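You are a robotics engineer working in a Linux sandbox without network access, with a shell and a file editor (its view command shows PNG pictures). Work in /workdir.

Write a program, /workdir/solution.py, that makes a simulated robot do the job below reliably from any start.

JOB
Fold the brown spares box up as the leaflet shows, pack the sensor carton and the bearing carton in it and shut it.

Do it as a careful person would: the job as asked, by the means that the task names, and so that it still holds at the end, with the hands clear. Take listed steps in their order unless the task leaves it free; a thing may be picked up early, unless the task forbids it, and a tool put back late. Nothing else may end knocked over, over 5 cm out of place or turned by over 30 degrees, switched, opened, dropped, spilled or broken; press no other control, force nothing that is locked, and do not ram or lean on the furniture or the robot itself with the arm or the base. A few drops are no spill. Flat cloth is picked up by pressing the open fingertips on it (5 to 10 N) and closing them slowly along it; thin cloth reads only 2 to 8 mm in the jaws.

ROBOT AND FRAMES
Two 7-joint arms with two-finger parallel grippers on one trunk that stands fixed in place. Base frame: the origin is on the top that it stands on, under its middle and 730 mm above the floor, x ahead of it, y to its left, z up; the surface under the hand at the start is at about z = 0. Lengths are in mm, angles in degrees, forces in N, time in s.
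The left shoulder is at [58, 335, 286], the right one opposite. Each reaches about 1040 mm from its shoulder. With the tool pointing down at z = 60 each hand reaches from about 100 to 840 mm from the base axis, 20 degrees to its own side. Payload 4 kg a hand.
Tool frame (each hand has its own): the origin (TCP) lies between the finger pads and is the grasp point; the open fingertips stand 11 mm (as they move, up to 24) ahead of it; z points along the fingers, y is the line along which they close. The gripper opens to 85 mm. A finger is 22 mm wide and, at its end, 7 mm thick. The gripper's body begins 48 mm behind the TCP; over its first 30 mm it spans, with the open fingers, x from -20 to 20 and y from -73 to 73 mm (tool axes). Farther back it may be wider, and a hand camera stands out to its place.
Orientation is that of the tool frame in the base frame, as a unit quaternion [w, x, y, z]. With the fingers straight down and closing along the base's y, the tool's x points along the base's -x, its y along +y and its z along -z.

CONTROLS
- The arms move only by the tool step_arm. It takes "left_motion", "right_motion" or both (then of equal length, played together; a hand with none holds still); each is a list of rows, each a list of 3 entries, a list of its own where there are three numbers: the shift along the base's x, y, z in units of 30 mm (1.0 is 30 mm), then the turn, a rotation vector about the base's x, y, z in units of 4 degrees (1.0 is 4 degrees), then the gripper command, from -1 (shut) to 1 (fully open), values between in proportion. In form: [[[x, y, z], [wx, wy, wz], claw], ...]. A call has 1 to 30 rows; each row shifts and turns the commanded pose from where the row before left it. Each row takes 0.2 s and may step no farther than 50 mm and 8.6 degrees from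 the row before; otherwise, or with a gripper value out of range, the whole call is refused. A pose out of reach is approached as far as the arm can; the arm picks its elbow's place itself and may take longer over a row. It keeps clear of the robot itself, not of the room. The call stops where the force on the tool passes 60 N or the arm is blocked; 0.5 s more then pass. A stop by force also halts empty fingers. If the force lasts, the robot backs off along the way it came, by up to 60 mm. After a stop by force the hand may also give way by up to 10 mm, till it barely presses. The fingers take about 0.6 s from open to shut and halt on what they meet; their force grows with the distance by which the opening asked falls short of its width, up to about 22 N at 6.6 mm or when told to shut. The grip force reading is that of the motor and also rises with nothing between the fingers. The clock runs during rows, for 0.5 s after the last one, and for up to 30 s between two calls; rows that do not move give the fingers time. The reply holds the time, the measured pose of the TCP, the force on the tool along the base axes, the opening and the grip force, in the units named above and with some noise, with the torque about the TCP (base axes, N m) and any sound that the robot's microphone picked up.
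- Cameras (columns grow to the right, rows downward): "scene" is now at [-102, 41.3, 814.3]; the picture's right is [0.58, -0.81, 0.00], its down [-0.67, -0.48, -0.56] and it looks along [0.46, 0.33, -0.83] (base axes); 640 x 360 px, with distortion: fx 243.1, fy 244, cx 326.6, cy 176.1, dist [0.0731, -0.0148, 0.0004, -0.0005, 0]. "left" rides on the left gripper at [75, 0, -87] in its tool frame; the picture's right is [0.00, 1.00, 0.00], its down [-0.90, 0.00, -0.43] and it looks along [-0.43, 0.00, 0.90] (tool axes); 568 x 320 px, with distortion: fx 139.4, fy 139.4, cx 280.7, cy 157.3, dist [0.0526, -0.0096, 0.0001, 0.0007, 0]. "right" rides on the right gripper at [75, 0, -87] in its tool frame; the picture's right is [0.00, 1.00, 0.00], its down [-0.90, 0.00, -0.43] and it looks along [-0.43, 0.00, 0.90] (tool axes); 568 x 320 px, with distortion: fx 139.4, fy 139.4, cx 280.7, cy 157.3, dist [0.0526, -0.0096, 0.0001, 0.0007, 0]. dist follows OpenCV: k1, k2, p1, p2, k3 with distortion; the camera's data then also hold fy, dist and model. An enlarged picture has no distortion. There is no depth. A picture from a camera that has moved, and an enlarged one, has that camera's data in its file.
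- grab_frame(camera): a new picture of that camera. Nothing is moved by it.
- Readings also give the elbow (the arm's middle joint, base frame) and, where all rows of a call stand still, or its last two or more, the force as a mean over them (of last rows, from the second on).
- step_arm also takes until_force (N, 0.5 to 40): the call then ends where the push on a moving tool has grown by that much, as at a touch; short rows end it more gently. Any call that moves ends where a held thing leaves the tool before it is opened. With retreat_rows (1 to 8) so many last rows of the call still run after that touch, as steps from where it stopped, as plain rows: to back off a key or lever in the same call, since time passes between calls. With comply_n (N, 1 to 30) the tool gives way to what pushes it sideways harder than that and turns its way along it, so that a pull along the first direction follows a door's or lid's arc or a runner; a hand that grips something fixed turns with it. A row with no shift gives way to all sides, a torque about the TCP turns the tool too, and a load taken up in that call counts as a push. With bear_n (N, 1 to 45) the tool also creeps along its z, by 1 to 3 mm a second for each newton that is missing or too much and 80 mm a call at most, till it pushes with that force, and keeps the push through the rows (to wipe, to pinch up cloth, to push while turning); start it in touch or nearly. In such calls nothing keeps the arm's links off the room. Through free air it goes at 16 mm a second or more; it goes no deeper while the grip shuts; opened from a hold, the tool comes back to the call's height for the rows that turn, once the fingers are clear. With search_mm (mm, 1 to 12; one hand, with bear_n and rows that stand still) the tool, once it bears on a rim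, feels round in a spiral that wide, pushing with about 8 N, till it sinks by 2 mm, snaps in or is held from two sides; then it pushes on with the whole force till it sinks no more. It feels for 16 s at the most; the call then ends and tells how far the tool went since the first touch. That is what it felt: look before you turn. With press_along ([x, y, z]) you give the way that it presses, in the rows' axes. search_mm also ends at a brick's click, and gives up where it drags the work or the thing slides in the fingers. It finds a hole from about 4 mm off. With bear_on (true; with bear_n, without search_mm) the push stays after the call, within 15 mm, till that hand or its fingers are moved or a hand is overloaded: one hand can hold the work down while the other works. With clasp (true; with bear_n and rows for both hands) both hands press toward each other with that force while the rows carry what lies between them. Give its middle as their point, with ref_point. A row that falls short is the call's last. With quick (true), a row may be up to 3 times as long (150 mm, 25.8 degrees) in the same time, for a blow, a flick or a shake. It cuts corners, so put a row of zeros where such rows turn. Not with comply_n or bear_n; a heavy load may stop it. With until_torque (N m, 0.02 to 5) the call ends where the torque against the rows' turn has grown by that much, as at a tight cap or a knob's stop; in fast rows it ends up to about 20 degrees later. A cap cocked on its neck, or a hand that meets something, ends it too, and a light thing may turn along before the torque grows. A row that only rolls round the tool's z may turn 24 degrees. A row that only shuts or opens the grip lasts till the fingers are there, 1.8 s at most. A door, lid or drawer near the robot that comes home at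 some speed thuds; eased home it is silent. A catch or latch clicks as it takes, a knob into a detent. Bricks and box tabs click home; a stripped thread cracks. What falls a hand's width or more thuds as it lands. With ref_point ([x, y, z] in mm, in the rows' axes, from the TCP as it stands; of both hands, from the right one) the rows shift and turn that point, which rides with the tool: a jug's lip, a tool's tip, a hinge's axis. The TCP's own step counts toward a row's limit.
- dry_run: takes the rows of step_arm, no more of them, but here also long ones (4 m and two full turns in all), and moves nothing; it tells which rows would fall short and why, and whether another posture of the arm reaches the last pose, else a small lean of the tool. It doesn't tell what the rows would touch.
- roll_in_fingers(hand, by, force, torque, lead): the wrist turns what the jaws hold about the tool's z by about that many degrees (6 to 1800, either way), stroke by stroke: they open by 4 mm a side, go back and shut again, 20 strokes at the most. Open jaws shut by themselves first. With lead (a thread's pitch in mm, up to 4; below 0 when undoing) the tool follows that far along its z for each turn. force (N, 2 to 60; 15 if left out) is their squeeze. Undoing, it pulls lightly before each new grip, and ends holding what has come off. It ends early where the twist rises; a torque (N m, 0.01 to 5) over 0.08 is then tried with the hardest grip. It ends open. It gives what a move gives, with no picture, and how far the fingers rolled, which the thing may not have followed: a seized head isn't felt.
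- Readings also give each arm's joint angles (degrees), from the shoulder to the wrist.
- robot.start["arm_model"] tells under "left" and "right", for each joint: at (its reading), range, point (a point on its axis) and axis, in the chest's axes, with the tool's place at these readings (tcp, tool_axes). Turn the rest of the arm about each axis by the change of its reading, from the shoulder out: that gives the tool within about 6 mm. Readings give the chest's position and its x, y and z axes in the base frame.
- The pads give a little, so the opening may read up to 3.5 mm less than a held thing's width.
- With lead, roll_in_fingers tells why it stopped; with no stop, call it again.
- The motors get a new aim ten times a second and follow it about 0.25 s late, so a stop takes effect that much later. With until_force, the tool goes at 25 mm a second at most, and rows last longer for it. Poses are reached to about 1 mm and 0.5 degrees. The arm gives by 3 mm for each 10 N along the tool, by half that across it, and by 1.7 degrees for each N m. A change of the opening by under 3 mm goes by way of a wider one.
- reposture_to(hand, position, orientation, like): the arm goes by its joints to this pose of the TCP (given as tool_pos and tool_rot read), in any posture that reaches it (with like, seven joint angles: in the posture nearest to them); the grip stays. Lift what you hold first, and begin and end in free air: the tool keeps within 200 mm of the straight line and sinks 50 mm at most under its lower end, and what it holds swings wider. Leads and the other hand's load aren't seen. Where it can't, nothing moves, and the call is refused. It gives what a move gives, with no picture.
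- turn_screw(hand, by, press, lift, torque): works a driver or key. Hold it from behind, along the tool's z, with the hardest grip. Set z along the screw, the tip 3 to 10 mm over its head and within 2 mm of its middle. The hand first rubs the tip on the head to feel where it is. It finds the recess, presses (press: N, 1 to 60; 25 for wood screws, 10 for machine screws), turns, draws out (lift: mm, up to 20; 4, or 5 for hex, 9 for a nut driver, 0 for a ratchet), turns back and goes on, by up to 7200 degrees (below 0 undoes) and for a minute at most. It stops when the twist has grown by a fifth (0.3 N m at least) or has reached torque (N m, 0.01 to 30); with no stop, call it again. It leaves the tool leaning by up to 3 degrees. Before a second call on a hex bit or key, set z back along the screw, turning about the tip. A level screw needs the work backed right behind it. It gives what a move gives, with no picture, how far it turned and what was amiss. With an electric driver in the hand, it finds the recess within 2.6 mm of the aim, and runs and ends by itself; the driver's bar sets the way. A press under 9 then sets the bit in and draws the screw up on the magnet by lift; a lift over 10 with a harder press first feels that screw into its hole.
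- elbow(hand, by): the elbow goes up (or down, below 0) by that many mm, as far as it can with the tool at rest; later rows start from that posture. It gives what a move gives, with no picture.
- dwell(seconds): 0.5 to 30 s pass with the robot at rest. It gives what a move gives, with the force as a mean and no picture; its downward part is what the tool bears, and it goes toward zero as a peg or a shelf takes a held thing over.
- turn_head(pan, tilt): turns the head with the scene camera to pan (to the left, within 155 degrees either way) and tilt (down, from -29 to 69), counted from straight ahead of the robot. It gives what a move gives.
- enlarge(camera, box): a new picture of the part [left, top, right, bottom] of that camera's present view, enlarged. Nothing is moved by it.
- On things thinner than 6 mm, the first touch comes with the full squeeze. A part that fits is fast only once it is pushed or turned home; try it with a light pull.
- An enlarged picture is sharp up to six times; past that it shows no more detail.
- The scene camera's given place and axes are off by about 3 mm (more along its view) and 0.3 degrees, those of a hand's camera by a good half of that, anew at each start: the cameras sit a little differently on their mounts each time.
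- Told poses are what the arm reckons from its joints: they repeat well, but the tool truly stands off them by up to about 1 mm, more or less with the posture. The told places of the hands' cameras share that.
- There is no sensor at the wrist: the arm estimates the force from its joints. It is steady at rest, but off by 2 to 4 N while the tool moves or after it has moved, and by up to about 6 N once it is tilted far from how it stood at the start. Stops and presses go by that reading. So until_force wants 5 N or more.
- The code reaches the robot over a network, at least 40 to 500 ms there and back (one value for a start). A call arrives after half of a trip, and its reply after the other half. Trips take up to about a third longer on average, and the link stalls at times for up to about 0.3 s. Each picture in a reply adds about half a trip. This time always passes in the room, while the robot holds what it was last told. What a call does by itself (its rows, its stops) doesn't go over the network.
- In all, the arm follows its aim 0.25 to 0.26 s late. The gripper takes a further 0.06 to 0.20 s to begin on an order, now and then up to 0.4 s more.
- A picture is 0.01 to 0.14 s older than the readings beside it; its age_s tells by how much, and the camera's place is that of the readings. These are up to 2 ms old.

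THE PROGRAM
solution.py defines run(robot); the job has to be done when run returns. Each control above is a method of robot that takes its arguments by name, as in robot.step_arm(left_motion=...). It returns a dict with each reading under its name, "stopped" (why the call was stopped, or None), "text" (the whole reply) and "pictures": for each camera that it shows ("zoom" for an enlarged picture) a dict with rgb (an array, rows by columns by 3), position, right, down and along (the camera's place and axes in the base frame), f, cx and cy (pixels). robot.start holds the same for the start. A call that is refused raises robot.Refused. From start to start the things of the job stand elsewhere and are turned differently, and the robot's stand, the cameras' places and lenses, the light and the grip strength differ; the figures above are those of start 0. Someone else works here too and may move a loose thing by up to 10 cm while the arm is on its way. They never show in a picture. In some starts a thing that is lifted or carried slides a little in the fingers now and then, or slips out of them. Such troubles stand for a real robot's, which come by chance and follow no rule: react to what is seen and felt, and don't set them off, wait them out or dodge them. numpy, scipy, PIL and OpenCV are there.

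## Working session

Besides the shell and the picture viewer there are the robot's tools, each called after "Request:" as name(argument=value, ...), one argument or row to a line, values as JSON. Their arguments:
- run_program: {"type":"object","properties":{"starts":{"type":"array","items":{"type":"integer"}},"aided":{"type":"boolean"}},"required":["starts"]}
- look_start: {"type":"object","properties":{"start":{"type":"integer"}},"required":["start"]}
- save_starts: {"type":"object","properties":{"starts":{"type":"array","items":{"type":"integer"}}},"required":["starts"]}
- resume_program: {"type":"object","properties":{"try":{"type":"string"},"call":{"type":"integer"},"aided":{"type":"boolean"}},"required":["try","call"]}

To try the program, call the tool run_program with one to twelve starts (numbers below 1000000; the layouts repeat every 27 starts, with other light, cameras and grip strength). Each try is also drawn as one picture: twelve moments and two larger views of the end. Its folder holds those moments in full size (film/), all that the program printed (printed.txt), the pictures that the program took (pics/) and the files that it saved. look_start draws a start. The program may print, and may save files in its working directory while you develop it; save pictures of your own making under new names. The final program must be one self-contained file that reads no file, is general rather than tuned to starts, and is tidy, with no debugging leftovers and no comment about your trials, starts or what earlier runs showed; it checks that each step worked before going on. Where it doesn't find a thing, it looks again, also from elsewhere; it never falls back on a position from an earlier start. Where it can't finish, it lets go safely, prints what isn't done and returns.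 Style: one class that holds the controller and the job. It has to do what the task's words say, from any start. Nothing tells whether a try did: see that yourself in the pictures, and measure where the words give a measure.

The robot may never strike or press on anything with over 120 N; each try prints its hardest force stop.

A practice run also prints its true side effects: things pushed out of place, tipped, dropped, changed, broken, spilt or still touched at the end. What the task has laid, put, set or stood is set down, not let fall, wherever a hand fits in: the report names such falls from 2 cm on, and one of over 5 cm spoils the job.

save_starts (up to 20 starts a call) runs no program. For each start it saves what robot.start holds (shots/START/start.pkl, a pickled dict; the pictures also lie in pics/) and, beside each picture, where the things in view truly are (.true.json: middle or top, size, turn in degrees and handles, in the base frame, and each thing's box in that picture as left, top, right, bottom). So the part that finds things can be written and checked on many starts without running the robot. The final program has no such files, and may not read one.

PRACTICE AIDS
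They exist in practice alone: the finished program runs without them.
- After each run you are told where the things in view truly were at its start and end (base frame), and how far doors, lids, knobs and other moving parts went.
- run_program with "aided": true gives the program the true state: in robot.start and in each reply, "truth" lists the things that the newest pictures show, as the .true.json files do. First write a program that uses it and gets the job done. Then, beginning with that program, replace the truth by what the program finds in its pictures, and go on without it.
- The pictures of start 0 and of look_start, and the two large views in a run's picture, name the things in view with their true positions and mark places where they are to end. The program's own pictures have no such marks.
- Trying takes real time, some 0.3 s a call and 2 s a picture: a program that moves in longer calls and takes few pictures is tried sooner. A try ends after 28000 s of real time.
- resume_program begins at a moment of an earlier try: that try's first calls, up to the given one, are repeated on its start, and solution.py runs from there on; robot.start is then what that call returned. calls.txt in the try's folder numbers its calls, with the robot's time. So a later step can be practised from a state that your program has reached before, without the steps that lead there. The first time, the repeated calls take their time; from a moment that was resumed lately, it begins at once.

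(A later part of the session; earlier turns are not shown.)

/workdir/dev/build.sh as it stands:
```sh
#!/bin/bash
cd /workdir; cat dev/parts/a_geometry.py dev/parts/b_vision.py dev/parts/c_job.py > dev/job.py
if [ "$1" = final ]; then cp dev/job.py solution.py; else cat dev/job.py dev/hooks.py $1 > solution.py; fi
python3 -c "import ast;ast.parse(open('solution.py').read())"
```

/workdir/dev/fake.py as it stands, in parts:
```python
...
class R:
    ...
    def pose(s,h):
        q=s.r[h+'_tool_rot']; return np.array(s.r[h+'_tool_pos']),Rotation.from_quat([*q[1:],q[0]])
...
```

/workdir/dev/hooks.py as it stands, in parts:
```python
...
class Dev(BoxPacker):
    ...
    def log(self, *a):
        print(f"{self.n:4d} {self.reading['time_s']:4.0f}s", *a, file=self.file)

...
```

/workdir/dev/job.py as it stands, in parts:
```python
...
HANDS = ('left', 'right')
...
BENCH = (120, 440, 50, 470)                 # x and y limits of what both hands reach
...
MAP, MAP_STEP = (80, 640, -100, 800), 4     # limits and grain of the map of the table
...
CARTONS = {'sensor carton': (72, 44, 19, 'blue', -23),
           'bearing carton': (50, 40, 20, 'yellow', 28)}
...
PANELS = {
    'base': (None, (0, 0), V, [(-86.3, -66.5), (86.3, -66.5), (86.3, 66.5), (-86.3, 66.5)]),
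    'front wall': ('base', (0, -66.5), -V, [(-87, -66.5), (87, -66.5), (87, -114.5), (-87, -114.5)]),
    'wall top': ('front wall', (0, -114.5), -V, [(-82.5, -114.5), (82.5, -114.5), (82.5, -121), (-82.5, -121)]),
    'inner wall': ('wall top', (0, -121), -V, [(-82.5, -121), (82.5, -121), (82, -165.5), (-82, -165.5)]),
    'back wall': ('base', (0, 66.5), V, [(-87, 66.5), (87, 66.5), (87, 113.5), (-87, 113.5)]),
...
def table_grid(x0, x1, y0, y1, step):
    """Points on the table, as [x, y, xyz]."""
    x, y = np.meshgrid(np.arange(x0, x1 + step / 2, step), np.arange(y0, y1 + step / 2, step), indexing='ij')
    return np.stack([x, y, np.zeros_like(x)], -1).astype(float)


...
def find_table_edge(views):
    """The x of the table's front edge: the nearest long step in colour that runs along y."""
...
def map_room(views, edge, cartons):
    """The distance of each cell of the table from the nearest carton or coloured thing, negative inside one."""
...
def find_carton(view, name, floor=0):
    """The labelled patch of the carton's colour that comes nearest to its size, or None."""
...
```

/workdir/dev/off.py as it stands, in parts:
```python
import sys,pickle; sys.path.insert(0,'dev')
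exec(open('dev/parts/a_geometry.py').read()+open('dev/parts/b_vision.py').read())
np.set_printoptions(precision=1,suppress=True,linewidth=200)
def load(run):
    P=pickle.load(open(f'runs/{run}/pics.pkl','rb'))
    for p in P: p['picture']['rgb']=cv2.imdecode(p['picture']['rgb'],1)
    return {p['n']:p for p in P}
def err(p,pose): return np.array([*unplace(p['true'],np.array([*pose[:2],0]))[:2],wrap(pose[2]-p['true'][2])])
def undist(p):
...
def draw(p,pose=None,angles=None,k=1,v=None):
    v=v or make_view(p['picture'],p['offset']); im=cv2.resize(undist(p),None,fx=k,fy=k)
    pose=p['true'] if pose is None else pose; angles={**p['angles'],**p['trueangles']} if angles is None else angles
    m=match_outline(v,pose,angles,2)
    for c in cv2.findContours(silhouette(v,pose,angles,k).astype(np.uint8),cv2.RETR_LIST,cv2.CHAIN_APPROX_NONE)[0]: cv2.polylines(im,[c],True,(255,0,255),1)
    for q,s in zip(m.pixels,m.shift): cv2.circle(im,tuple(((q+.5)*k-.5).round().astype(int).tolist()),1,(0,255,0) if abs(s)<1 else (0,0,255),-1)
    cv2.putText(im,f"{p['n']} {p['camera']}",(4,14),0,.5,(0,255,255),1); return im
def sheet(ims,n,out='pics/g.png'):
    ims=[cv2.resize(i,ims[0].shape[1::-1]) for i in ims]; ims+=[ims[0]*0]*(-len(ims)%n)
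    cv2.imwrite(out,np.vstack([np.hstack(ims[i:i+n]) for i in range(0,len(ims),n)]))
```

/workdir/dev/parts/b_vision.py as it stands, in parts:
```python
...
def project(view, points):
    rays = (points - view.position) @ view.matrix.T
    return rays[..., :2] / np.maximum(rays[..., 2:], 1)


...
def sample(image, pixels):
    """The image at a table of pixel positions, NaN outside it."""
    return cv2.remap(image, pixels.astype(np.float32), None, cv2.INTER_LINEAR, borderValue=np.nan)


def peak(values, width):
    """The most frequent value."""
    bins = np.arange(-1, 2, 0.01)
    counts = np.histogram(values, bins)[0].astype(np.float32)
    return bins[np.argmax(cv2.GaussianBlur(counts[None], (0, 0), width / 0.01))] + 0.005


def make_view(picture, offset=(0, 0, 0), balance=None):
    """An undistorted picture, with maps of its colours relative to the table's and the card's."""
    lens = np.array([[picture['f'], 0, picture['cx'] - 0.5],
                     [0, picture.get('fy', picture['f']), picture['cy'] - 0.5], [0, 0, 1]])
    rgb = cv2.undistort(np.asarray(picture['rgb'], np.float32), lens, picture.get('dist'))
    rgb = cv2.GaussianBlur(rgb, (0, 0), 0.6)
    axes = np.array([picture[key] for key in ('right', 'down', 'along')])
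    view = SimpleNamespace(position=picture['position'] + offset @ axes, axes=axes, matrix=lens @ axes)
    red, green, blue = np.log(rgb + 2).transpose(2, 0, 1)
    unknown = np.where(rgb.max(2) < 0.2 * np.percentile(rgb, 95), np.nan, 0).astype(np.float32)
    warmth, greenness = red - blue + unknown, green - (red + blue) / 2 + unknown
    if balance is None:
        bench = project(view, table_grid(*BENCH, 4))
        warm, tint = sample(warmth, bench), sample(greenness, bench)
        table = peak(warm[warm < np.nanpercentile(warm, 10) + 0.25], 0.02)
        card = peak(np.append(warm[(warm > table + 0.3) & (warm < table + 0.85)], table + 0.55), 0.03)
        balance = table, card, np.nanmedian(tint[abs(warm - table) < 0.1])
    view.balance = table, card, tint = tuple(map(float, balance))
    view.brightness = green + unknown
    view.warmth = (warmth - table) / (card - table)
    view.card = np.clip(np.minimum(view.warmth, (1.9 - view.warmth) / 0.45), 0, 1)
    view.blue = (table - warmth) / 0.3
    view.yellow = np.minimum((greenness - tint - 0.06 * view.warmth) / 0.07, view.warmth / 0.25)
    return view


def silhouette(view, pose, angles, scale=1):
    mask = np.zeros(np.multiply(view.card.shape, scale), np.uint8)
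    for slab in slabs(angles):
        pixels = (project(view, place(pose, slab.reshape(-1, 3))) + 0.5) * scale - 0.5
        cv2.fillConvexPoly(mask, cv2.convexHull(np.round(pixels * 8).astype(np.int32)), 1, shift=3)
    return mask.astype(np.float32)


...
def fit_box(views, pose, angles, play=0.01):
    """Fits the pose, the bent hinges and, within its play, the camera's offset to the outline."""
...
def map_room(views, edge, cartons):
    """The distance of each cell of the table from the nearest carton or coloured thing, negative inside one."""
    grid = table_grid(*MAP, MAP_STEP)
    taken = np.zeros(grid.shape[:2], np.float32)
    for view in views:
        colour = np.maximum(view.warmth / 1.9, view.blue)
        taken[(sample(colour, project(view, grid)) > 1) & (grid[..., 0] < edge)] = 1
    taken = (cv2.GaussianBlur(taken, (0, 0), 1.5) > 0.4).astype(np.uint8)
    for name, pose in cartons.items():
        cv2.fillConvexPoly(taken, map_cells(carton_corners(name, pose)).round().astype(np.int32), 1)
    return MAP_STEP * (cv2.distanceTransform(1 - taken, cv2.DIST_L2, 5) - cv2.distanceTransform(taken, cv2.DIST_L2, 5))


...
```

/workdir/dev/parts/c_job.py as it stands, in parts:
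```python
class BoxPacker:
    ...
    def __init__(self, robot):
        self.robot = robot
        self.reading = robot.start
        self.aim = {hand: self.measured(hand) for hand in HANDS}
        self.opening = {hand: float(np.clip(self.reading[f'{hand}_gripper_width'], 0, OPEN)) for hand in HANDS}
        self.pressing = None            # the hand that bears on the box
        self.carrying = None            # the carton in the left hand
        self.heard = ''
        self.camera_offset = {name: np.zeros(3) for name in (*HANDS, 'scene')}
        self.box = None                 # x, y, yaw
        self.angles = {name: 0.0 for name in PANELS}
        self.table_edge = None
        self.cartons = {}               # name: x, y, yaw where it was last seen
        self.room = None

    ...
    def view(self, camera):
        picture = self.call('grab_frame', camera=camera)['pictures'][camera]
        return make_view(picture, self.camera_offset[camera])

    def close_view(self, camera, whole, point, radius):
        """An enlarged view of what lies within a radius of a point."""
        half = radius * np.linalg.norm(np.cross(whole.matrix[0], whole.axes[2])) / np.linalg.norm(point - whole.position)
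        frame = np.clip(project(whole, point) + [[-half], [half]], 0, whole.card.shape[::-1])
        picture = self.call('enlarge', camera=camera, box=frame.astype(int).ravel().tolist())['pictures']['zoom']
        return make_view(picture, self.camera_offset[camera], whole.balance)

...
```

```bash
cd /workdir && python3 - <<'E'
import re
s=open('dev/parts/b_vision.py').read()
s=s.replace("""    warmth, greenness = red - blue + unknown, green - (red + blue) / 2 + unknown
""","""    clipped_red = np.clip((rgb[..., 0] - 230) / 20, 0, 1) * np.maximum(0, blue + 1.65 * (green - blue) - red)
    warmth, greenness = red + clipped_red - blue + unknown, green - (red + blue) / 2 + unknown
""")
open('dev/parts/b_vision.py','w').write(s)
E
cat > /tmp/e.py <<'E'
exec(open('dev/off.py').read())
np.set_printoptions(precision=2)
for r in ('037_start18','037_start25','037_start4','034_start11'):
    P=load(r)
    for c in ('left','right'):
        B=np.array([make_view(p['picture'],p['offset']).balance for p in P.values() if p['camera']==c and p['control']=='grab_frame'])
        print(r,c,'table',' '.join('%.0f'%(100*b) for b in B[:,0])); print('      card',' '.join('%.0f'%(100*b) for b in B[:,1]))
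E
python3 /tmp/e.py
```

```text
037_start18 left table 2 2 12 13 13 14 15 13 15 15 13 12 13 4
      card 53 53 54 54 54 54 53 54 53 53 54 53 54 63
037_start18 right table 12 12 12 12 12 13 14 12 14 14 13 13 13
      card 49 50 54 50 49 53 51 52 49 52 50 65 64
037_start25 left table 17 17 18 17 17 17 17 17
      card 54 54 54 54 54 53 53 54
037_start25 right table 18 14 19 19 17 19 19
      card 55 55 55 55 55 72 56
037_start4 left table 2 2 2 2 2 2 2 2 2 2 2 2 3 3 2 2 2 2 2 2 2 2 2 3 2 2 3 2 3 2 2 3 2 3 2
      card 47 47 49 49 49 49 49 49 50 49 50 50 50 50 50 49 50 50 50 50 50 49 50 49 49 47 49 52 50 48 59 50 51 49 55
037_start4 right table -1 -1 -1 -1 -1 -1 -1 -1 -1 -1 -1 -1 -1 -1 -1 -1 -1 -1 -1 -1 -1 -1 -1 -1 -1 -1 -1 -1
      card 44 44 44 47 47 48 44 45 45 44 45 45 45 45 44 45 45 44 45 45 46 46 46 46 45 46 46 52
034_start11 left table -3 -2 -3 -3 -3 -3 -3 -3 -3 -3 -3 -3 -3 -3 -3 -3 -3 -3 -3 -3 -3 -3 -3 -3 -3 -3 -3 -3 -3 -3 -3 -3 -3 -3 -3 -3 -3 -3 -3 -3 -3 -3 -3 -3 -3
      card 39 39 38 39 38 40 40 40 40 40 40 40 41 40 40 44 44 44 41 41 41 41 41 41 41 41 42 37 40 52 41 40 40 51 42 45 42 34 42 40 50 42 44 42 47
034_start11 right table -1 -1 -1 -1 -1 -1 -1 -1 -1 -1 -1 -1 -1 -1 -1 -1 -1 -1 -1 -1 -1 -1 -1 -1 -1 -1 -1 -1 -1 -1
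      card 41 41 41 41 42 41 43 43 41 41 41 41 41 41 42 41 41 41 41 41 42 42 42 43 43 43 42 43 43 49
```

```bash
cd /workdir && python3 - <<'E'
s=open('dev/parts/b_vision.py').read()
a=s.index('def make_view'); b=s.index('def silhouette')
s=s[:a]+'''def make_view(picture, offset, balances):
    """An undistorted picture, with maps of its colours relative to the table's and the card's.

    Balances lists these two colours as the camera has seen them so far; a whole picture adds to it.
    """
    lens = np.array([[picture['f'], 0, picture['cx'] - 0.5],
                     [0, picture.get('fy', picture['f']), picture['cy'] - 0.5], [0, 0, 1]])
    rgb = cv2.undistort(np.asarray(picture['rgb'], np.float32), lens, picture.get('dist'))
    rgb = cv2.GaussianBlur(rgb, (0, 0), 0.6)
    axes = np.array([picture[key] for key in ('right', 'down', 'along')])
    view = SimpleNamespace(position=picture['position'] + offset @ axes, axes=axes, matrix=lens @ axes)
    red, green, blue = np.log(rgb + 2).transpose(2, 0, 1)
    unknown = np.where(rgb.max(2) < 0.2 * np.percentile(rgb, 95), np.nan, 0).astype(np.float32)
    clipped_red = np.clip((rgb[..., 0] - 230) / 20, 0, 1) * np.maximum(0, blue + 1.65 * (green - blue) - red)
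    warmth, greenness = red + clipped_red - blue + unknown, green - (red + blue) / 2 + unknown
    if picture.get('dist') is not None or not balances:
        bench = project(view, table_grid(*BENCH, 4))
        warm, tint = sample(warmth, bench), sample(greenness, bench)
        table = peak(warm[warm < np.nanpercentile(warm, 10) + 0.25], 0.02)
        card = peak(np.append(warm[(warm > table + 0.3) & (warm < table + 0.85)], table + 0.5), 0.03)
        balances.append((table, card, np.nanmedian(tint[abs(warm - table) < 0.1])))
    table, card, tint = np.nanmedian(balances, 0).tolist()
    view.brightness = green + unknown
    view.warmth = (warmth - table) / (card - table)
    view.card = np.clip(np.minimum(view.warmth, (1.9 - view.warmth) / 0.45), 0, 1)
    view.blue = (table - warmth) / 0.3
    view.yellow = np.minimum((greenness - tint - 0.06 * view.warmth) / 0.07, view.warmth / 0.25)
    return view


'''+s[b:]
open('dev/parts/b_vision.py','w').write(s)
s=open('dev/parts/c_job.py').read()
s=s.replace("""        self.camera_offset = {name: np.zeros(3) for name in (*HANDS, 'scene')}
""","""        self.camera_offset = {hand: np.zeros(3) for hand in HANDS}
        self.balances = {hand: [] for hand in HANDS}
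""")
s=s.replace("return make_view(picture, self.camera_offset[camera])","return make_view(picture, self.camera_offset[camera], self.balances[camera])")
s=s.replace("return make_view(picture, self.camera_offset[camera], whole.balance)","return make_view(picture, self.camera_offset[camera], self.balances[camera])")
open('dev/parts/c_job.py','w').write(s)
s=open('dev/off.py').read()
s=s.replace("    return {p['n']:p for p in P}\n","""    B={'left':[],'right':[]}
    for p in P:
        p['view']=make_view(p['picture'],p['offset'],B[p['camera']])
    return {p['n']:p for p in P}
""").replace("v=v or make_view(p['picture'],p['offset'])","v=v or p['view']")
open('dev/off.py','w').write(s)
E
cat > /tmp/e.py <<'E'
exec(open('dev/off.py').read())
for r in ('037_start18','037_start25'):
    P=load(r)
    print(r,{p['control']:list(p['picture']) for p in P.values()}, [p['picture'].get('dist') for p in P.values() if p['control']=='enlarge'][0])
    for n,p in P.items():
        if p['control']!='grab_frame' or (n<59 and r.endswith('18')): continue
        f=fit_box([p['view']],p['true']+[3,-3,1],{k:0 for k in PANELS})
        print(r,n,p['camera'],p['stack'][-2:],err(p,f.pose),'%.2f'%f.share)
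    cal=[p for p in P.values() if p['stack'][-2]=='calibrate' and p['camera']=='left']
    f=fit_box([p['view'] for p in cal],cal[0]['box'],cal[0]['angles'],play=2); print('cal',f.offset,err(cal[0],f.pose),f.share)
P=load('037_start18')
ims=[]
for n in (71,73,76,79):
    p=P[n]; ims+= [draw(p), cv2.cvtColor((np.nan_to_num(p['view'].card)*255).astype(np.uint8),cv2.COLOR_GRAY2BGR)]
sheet(ims,2)
E
python3 /tmp/e.py
```

```text
037_start18 {'grab_frame': ['position', 'right', 'down', 'along', 'f', 'cx', 'cy', 'fy', 'dist', 'model', 'age_s', 'rgb'], 'enlarge': ['position', 'right', 'down', 'along', 'f', 'cx', 'cy', 'age_s', 'rgb']} None
037_start18 59 right ['view', 'call'] [-1.8  1.6  0.1] 0.83
037_start18 65 left ['view', 'call'] [-2.6  1.2 -0.1] 0.91
037_start18 66 right ['view', 'call'] [-1.8  2.3  0. ] 0.77
037_start18 69 right ['view', 'call'] [-1.3 -4.3  0. ] 0.72
037_start18 71 left ['view', 'call'] [-0.6  1.5 -0.1] 0.85
037_start18 73 left ['view', 'call'] [ 0.1  0.3 -0. ] 0.84
037_start18 76 left ['view', 'call'] [ 1.   1.4 -0. ] 0.84
037_start18 79 left ['view', 'call'] [-0.2  1.3 -0.1] 0.61
037_start18 81 right ['view', 'call'] [-2.3  0.5 -0.1] 0.57
037_start18 83 right ['view', 'call'] [-2.4 -5.9 -0. ] 0.38Traceback (most recent call last):
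  File "/tmp/e.py", line 10, in <module>
    f=fit_box([p['view'] for p in cal],cal[0]['box'],cal[0]['angles'],play=2); print('cal',f.offset,err(cal[0],f.pose),f.share)
                                       ~~~^^^
IndexError: list index out of range
```

View /workdir/pics/g.png

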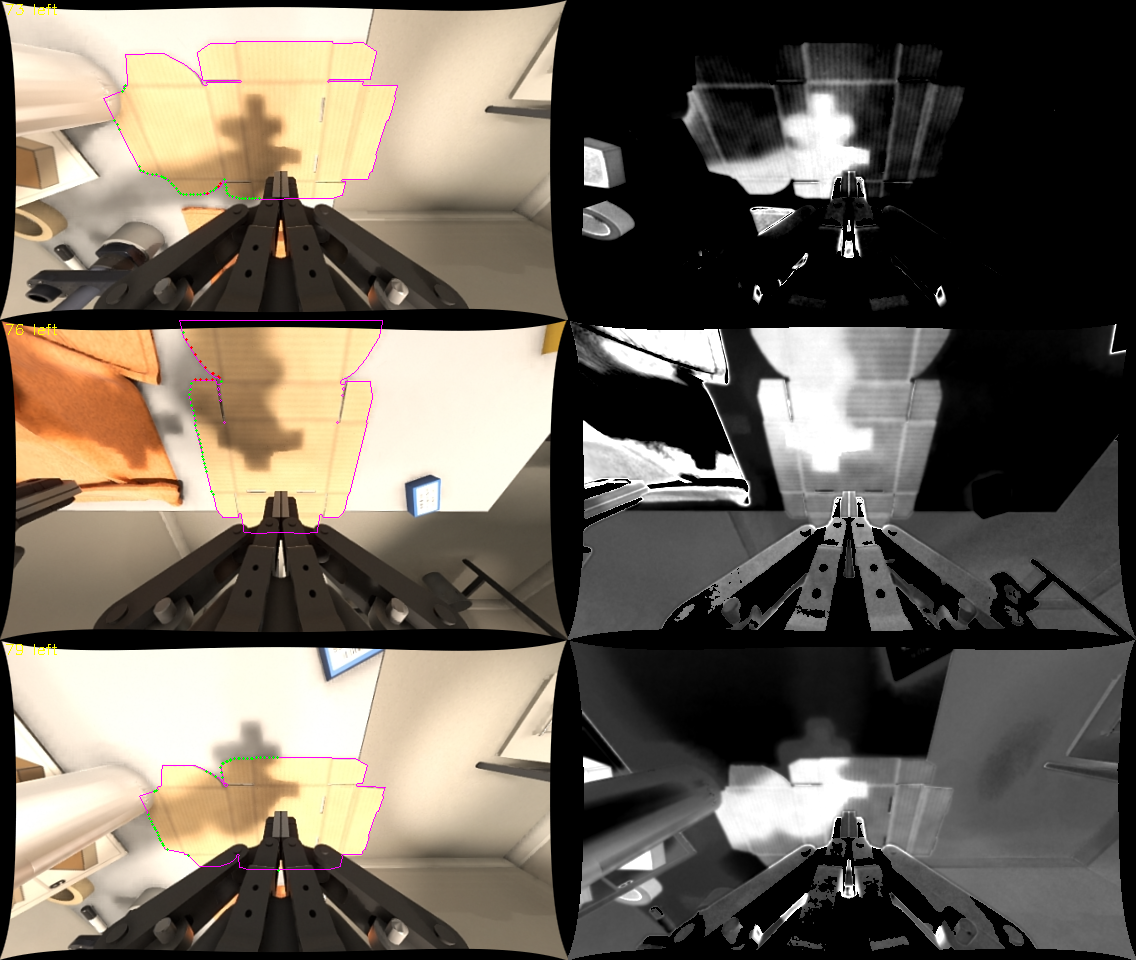

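```bash
cd /workdir && cat > /tmp/e.py <<'E'
exec(open('dev/off.py').read())
for r in ('037_start25','037_start18'):
    P=load(r)
    for hand in HANDS:
        cal=[p for p in P.values() if p['stack'][-3]=='calibrate' and p['camera']==hand]
        f=fit_box([p['view'] for p in cal],cal[0]['box'],cal[0]['angles'],play=2); print(r,hand,len(cal),'cal',f.offset,err(cal[0],f.pose),f.share)
    for n,p in P.items():
        if p['control']!='grab_frame' or r.endswith('18'): continue
        f=fit_box([p['view']],p['true']+[3,-3,1],{k:0 for k in PANELS})
        print(r,n,p['camera'],p['stack'][-3],err(p,f.pose),'%.2f'%f.share)
ims=[]
for n in (73,79,81,83):
    p=P[n]; ims+= [draw(p), cv2.cvtColor((np.nan_to_num(p['view'].card)*255).astype(np.uint8),cv2.COLOR_GRAY2BGR)]
sheet(ims,2)
E
python3 /tmp/e.py
```

```text
037_start25 left 3 cal [-0.4  0.6 -0.2] [ 0.3  0.8 -0. ] 0.7663551401869159
037_start25 right 2 cal [-0.8  1.  -1.1] [ 0.1  0.5 -0.1] 0.7492063492063492
037_start25 2 left survey [-0.2  0.2 -0.1] 0.92
037_start25 3 right survey [-1.8  1.   0. ] 0.88
037_start25 9 left survey [ 0.2  0.5 -0.2] 0.81
037_start25 10 right survey [-1.   0.3 -0.1] 0.84
037_start25 16 left survey [ 0.5 -0.2 -0.1] 0.80
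037_start25 17 right survey [-0.8 -0.6  0. ] 0.91
037_start25 23 left survey [0.3 0.2 0.1] 0.80
037_start25 24 right survey [-1.1 -0.5  0.2] 0.88
037_start25 27 right look [ 0.8 -1.7 -0. ] 0.81
037_start25 29 left calibrate [-0.2  0.4  0. ] 0.87
037_start25 31 left calibrate [ 0.7  0.  -0. ] 0.67
037_start25 34 left calibrate [ 0.7  1.3 -0. ] 0.82
037_start25 37 left look [ 0.3  0.6 -0.1] 0.72
037_start25 39 right calibrate [-0.8 -0.1 -0. ] 0.85
037_start25 41 right calibrate [ 0.4 -1.3 -0.2] 0.63
037_start18 left 3 cal [-0.9 -0.6  0.9] [ 0.1  1.3 -0. ] 0.8691796008869179
037_start18 right 2 cal [-2.1 -0.3 -3.8] [ 0.5 -0.4  0. ] 0.7105263157894737
```

View /workdir/pics/g.png

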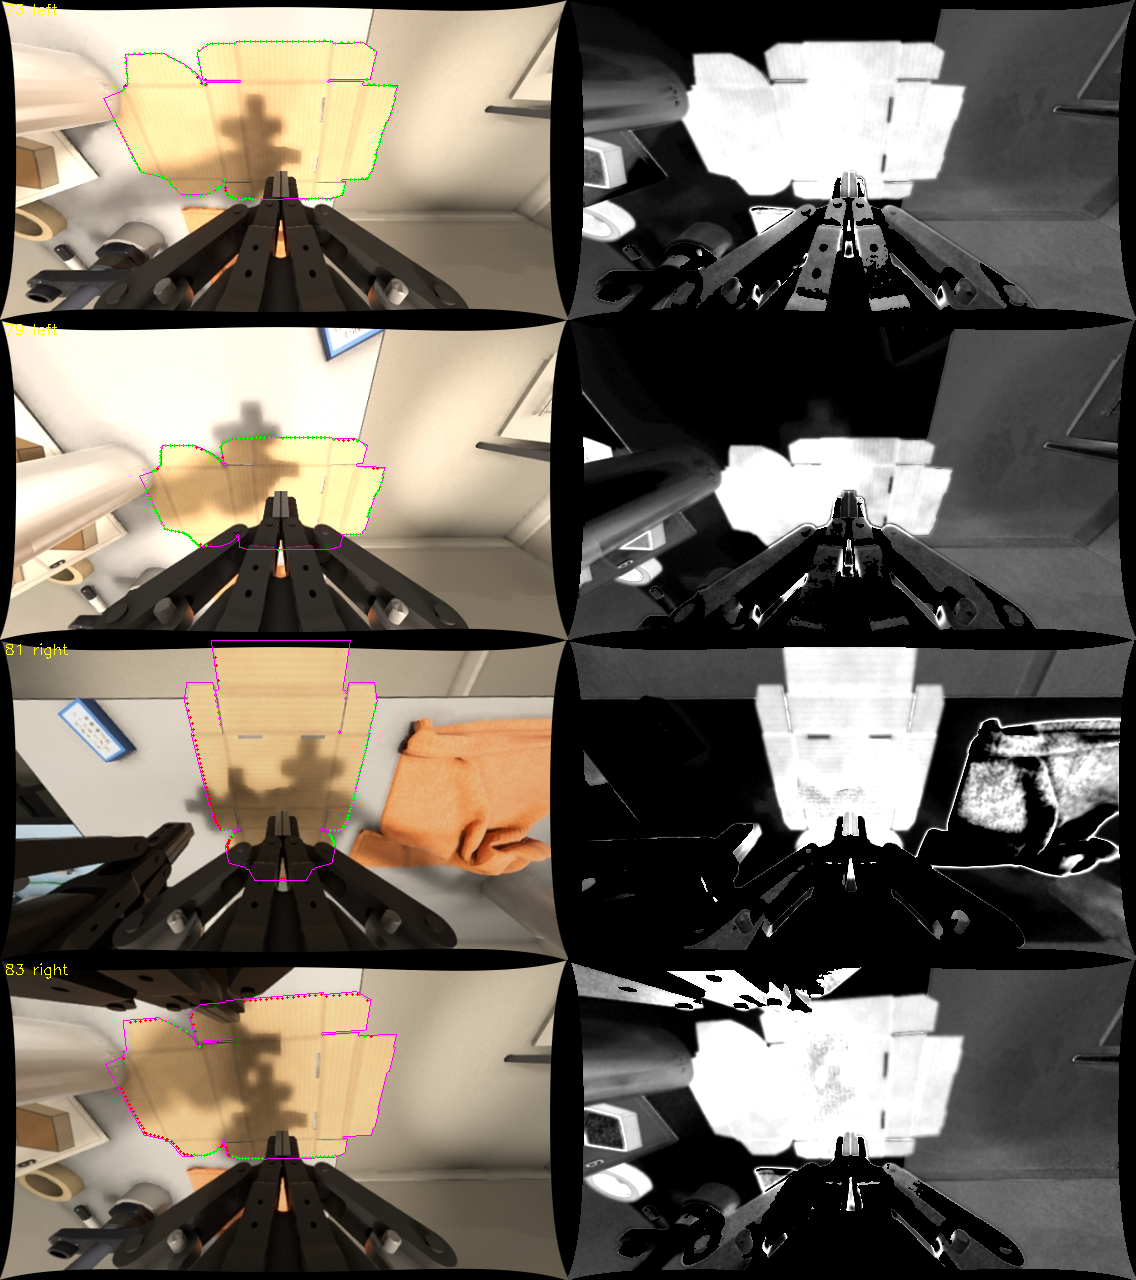

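```bash
cd /workdir && grep -n "best_place\|table edge" runs/037_start18/log.txt | cut -c1-150; cat > /tmp/e.py <<'E'
exec(open('dev/off.py').read())
ims=[]
for r,pick in (('037_start18',(0,4,5,6,7)),('037_start25',(0,)),('037_start19',(0,-1)),('037_start4',(0,)),('037_start7',(0,)),('037_start0',(0,)),('037_start23',(0,))):
    P=load(r)
    S=[n for n,p in P.items() if p['stack'][-3]=='survey' and p['camera']=='left' and p['control']=='grab_frame']
    for i in pick:
        n=S[i]; vs=[P[n]['view'],P[n+1]['view']]
        e=find_table_edge(vs); cs={c:find_carton(P[n+2]['view'],c) for c in CARTONS}
        g=table_grid(*MAP,MAP_STEP)
        w=np.fmax(*[sample(v.warmth,project(v,g)) for v in vs]); b=np.fmax(*[sample(v.blue,project(v,g)) for v in vs])
        room=map_room(vs,e,{c:k.pose for c,k in cs.items() if k})
        im=np.zeros((*w.shape,3),np.uint8); im[:]=60; im[w>.5]=(120,160,180); im[w>1.4]=(0,200,0); im[w>1.6]=(0,200,200); im[w>1.9]=(0,100,255); im[b>1]=(255,80,0)
        im=cv2.resize(im,None,fx=1.7,fy=1.7,interpolation=0); rm=cv2.resize((room<0).astype(np.uint8),im.shape[1::-1],interpolation=0)
        cv2.drawContours(im,cv2.findContours(rm,cv2.RETR_LIST,cv2.CHAIN_APPROX_NONE)[0],-1,(255,255,255),1)
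        im=np.ascontiguousarray(im[::-1,::-1]); cv2.putText(im,f'{r[9:]} {n}',(4,14),0,.5,(255,255,255),1); ims.append(im)
sheet(ims,3)
E
python3 /tmp/e.py
```

```text
2:   4    5s    table edge 458.0 cartons err [array([-1.1, -1.9]), array([  38.9, -402.6])] shirt [[442.0, -277.0], [434.0, 63.0], [131.0, 96.0], [169
3:   4    5s best_place . . . -> [350 250  96] l:F[ 0.  -3.3  0.3] w0.0 r:F[ 0.1 -1.6 -2.9] w0.0 |  @[ 233.   321.1 -139.8] t0
7:  11   22s    table edge 458.0 cartons err [array([-1.4, -1.9]), array([ 1.3, -3.1])] shirt [[442.0, -277.0], [434.0, 63.0], [131.0, 96.0], [169.0, 
8:  11   22s best_place . . . -> [350 245  87] l:F[ 1.8 -3.9  0.2] w0.0 r:F[-0.7 -1.6 -2.1] w0.0 |  @[ 235.   346.8 -160.8] t0
13:  18   35s    table edge 458.0 cartons err [array([-1.2, -1. ]), array([  19.6, -265.3])] shirt [[442.0, -277.0], [434.0, 63.0], [131.0, 96.0], [16
14:  18   35s best_place . . . -> [350 290  87] l:F[ 2.6 -3.   0. ] w0.0 r:F[ 0.3 -0.1 -1.7] w0.0 |  @[245.4 360.2 178. ] t0
18:  25   48s    table edge 458.0 cartons err [array([-1., -1.]), array([ 213. , -182.6])] shirt [[442.0, -277.0], [434.0, 63.0], [131.0, 96.0], [169.
19:  25   48s best_place . . . -> [350 230  84] l:F[ 1.4 -1.9  0.2] w0.0 r:F[-1.   0.6 -2. ] w0.0 |  @[253.8 359.6 158.8] t0
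23:  32   61s    table edge 458.0 cartons err [array([-0.7, -0.8]), array([ 1.7, -3. ])] shirt [[442.0, -277.0], [434.0, 63.0], [131.0, 96.0], [169.0,
24:  32   61s best_place . . . -> [350 250  90] l:F[ 0.  -1.7 -0.4] w0.0 r:F[ 1.9 -2.1  0.2] w0.0 |  @[292.2 349.  133.5] t0
28:  39   74s    table edge 458.0 cartons err [array([-0.9, -0.8]), array([ 1.7, -2.8])] shirt [[442.0, -277.0], [434.0, 63.0], [131.0, 96.0], [169.0,
29:  39   74s best_place . . . -> [350 250  90] l:F[-1.7 -2.9 -0.7] w0.0 r:F[-0.9 -2.2 -0.5] w0.0 |  @[301.4 293.8  98.9] t0
33:  46   86s    table edge 458.0 cartons err [array([-0.9, -0.8]), array([  80.7, -433.5])] shirt [[442.0, -277.0], [434.0, 63.0], [131.0, 96.0], [16
34:  46   86s best_place . . . -> [350 330  78] l:F[ 1.6 -2.5 -0.1] w0.0 r:F[-0.6 -1.1 -1.4] w0.0 |  @[354.  252.4  86.1] t0
38:  53   99s    table edge 458.0 cartons err [array([-0.8, -0.9]), array([ 1.7, -2.9])] shirt [[442.0, -277.0], [434.0, 63.0], [131.0, 96.0], [169.0,
39:  53   99s best_place . . . -> [350 250  90] l:F[ 1.8 -3.   0.4] w0.0 r:F[ 0.2  0.1 -1.2] w0.0 |  @[354.  330.2  75.2] t0
43:  60  112s    table edge 458.0 cartons err [array([-1. , -0.9]), array([ 2.1, -3.3])] shirt [[442.0, -277.0], [434.0, 63.0], [131.0, 96.0], [169.0,
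44:  60  112s best_place . . . -> [350 250  90] l:F[ 1.5 -1.6 -0.6] w0.0 r:F[ 0.1 -0.5  0.5] w0.0 |  @[347.2 255.2  95.7] t0
47:  67  123s    table edge 458.0 cartons err [array([-1.1, -1. ]), array([ 1.5, -2.9])] shirt [[442.0, -277.0], [434.0, 63.0], [131.0, 96.0], [169.0,
48:  67  123s best_place . . . -> [350 250  90] l:F[-1.2 -2.   0. ] w0.0 r:F[-1.5 -1.7 -0.3] w0.0 |  @[353.4 252.2  89.8] t0
```

View /workdir/pics/g.png

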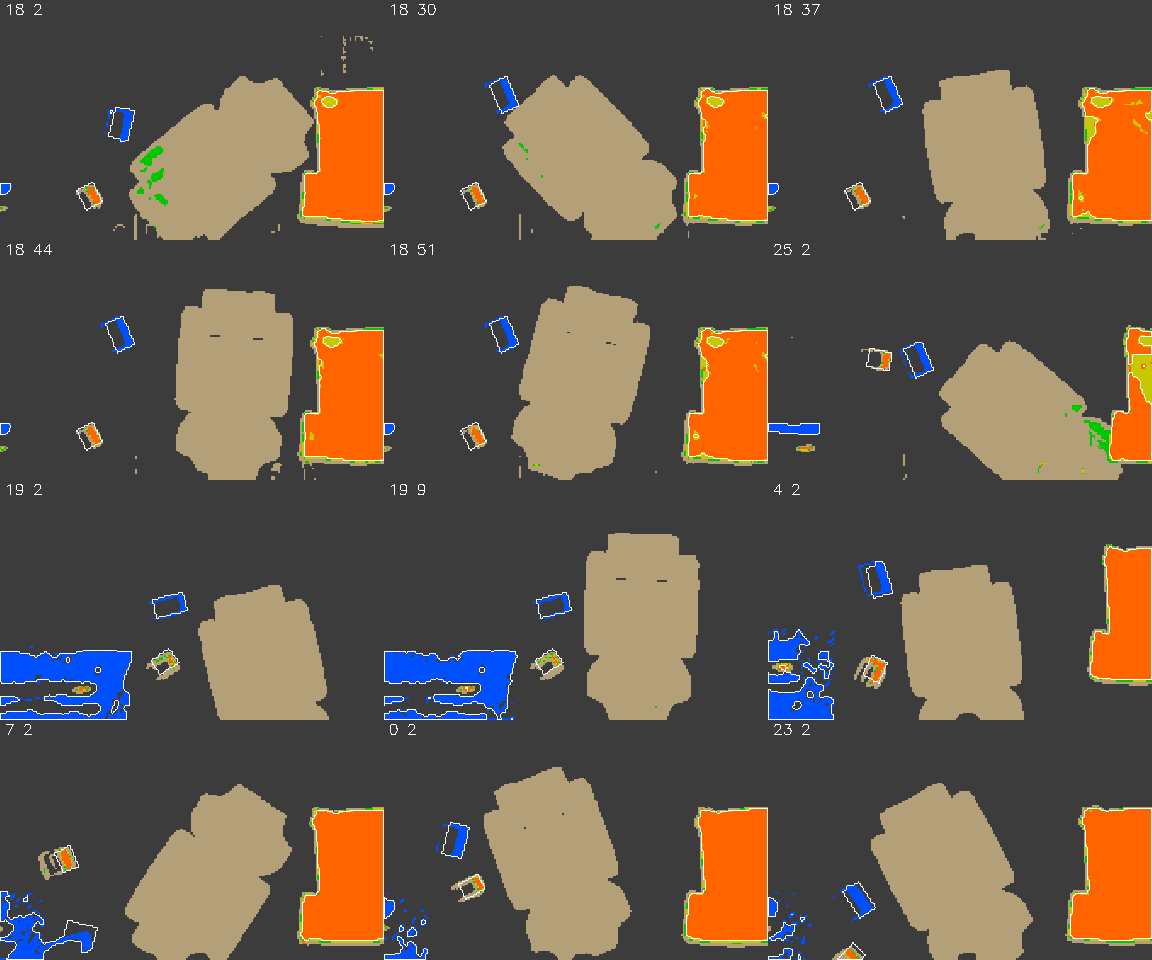

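```bash
cd /workdir && sed -i 's|view.warmth / 1.9, view.blue|view.warmth / 1.7, view.blue|' dev/parts/b_vision.py && cat > /tmp/d2.py <<'E'
exec(open('dev/off.py').read())
import glob,sys
for r in sys.argv[1:]:
    P=load(r); out=[]
    for n,p in P.items():
        if p['control']!='enlarge': continue
        for c in CARTONS:
            t=p['cartons'][c]
            if not t: continue
            k=find_carton(p['view'],c,3 if t['centre'][2]>11.5 else 0)
            out.append(f"{n}{c[0]}:"+('-' if not k else '%.0f/%.0f'%(np.linalg.norm(k.pose[:2]-t['centre'][:2]),k.misfit)))
    print(r,' '.join(out))
E
python3 /tmp/d2.py 037_start{0,4,6,7,18,19,23,25}
```

```text
037_start0 4s:3/2 4b:2/3 11s:3/2 11b:2/3 18s:2/3 18b:2/3
037_start4 4s:3/2 4b:1/3 11s:4/2 11b:1/4 269s:2/0 269b:- 285s:2/0 285b:- 290s:- 290b:2/0 306s:2/1 306b:2/2
037_start6 4s:3/3 4b:7/4 12s:2/3 12b:7/4 19s:2/3 19b:6/7
037_start7 4s:19/8 4b:2/9 11s:19/8 11b:2/6 18s:19/8 18b:2/9 25s:19/8 25b:2/6 32s:19/9 32b:2/6 39s:19/9 39b:2/9 46s:19/8 46b:2/9 53s:19/8 53b:2/6
037_start18 4s:2/0 4b:5/11 11s:2/0 11b:5/8 18s:1/1 18b:4/11 25s:1/0 25b:5/10 32s:1/1 32b:5/9 39s:1/1 39b:4/11 46s:1/1 46b:4/9 53s:1/1 53b:4/10 60s:1/1 60b:4/11 67s:2/1 67b:4/10
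037_start19 4s:2/1 4b:4/6 11s:1/1 11b:5/6
037_start23 4s:4/7 4b:7/11 11s:4/7 11b:7/10 18s:4/7 18b:7/10
037_start25 4s:1/1 4b:1/1 11s:1/1 11b:1/1 18s:1/1 18b:1/1 25s:1/1 25b:1/1
```

```bash
cd /workdir && dev/build.sh && timeout 500 python3 dev/fake.py 2>&1 | tail -12
```

```text
   fold_back_ears/fold_ear 6 [60. 46. 37.] [-40. -15.  34.]
   fold_back_ears/fold_ear/look/travel 42 [ 71.  86. 121.] [-40. -15.  34.]
   crease_lid/hold/travel 43 [120.  63. 150.] [-41.  26. 100.]
   crease_lid/fold/bite 36 [ 31. 129.  34.] [-115.  185.   46.]
   crease_lid/fold/sweep 25 [ 68. 170.  35.] [-43. 150.  34.]
   crease_lid/fold/bite/travel 45 [-17. 132.  33.] [-123.  160.  129.]
   raise_back_wall/lift_lid 44 [ 24. -63.  51.] [-78. 100. 109.]
   raise_back_wall/lift_lid/grip 44 [ 24. -63.  51.] [-78. 100. 109.]
   pack/put 44 [-0. 28. 58.] [-190.   48.  220.]
   pack/put/grip 44 [-0. 28. 23.] [-190.   48.  220.]
   pack/look/travel 40 [ -0.  28. 190.] [-190.   48.  220.]
   shut/tuck_flap 23 [ -0. -57.  89.] [-10.  39.  71.]
```

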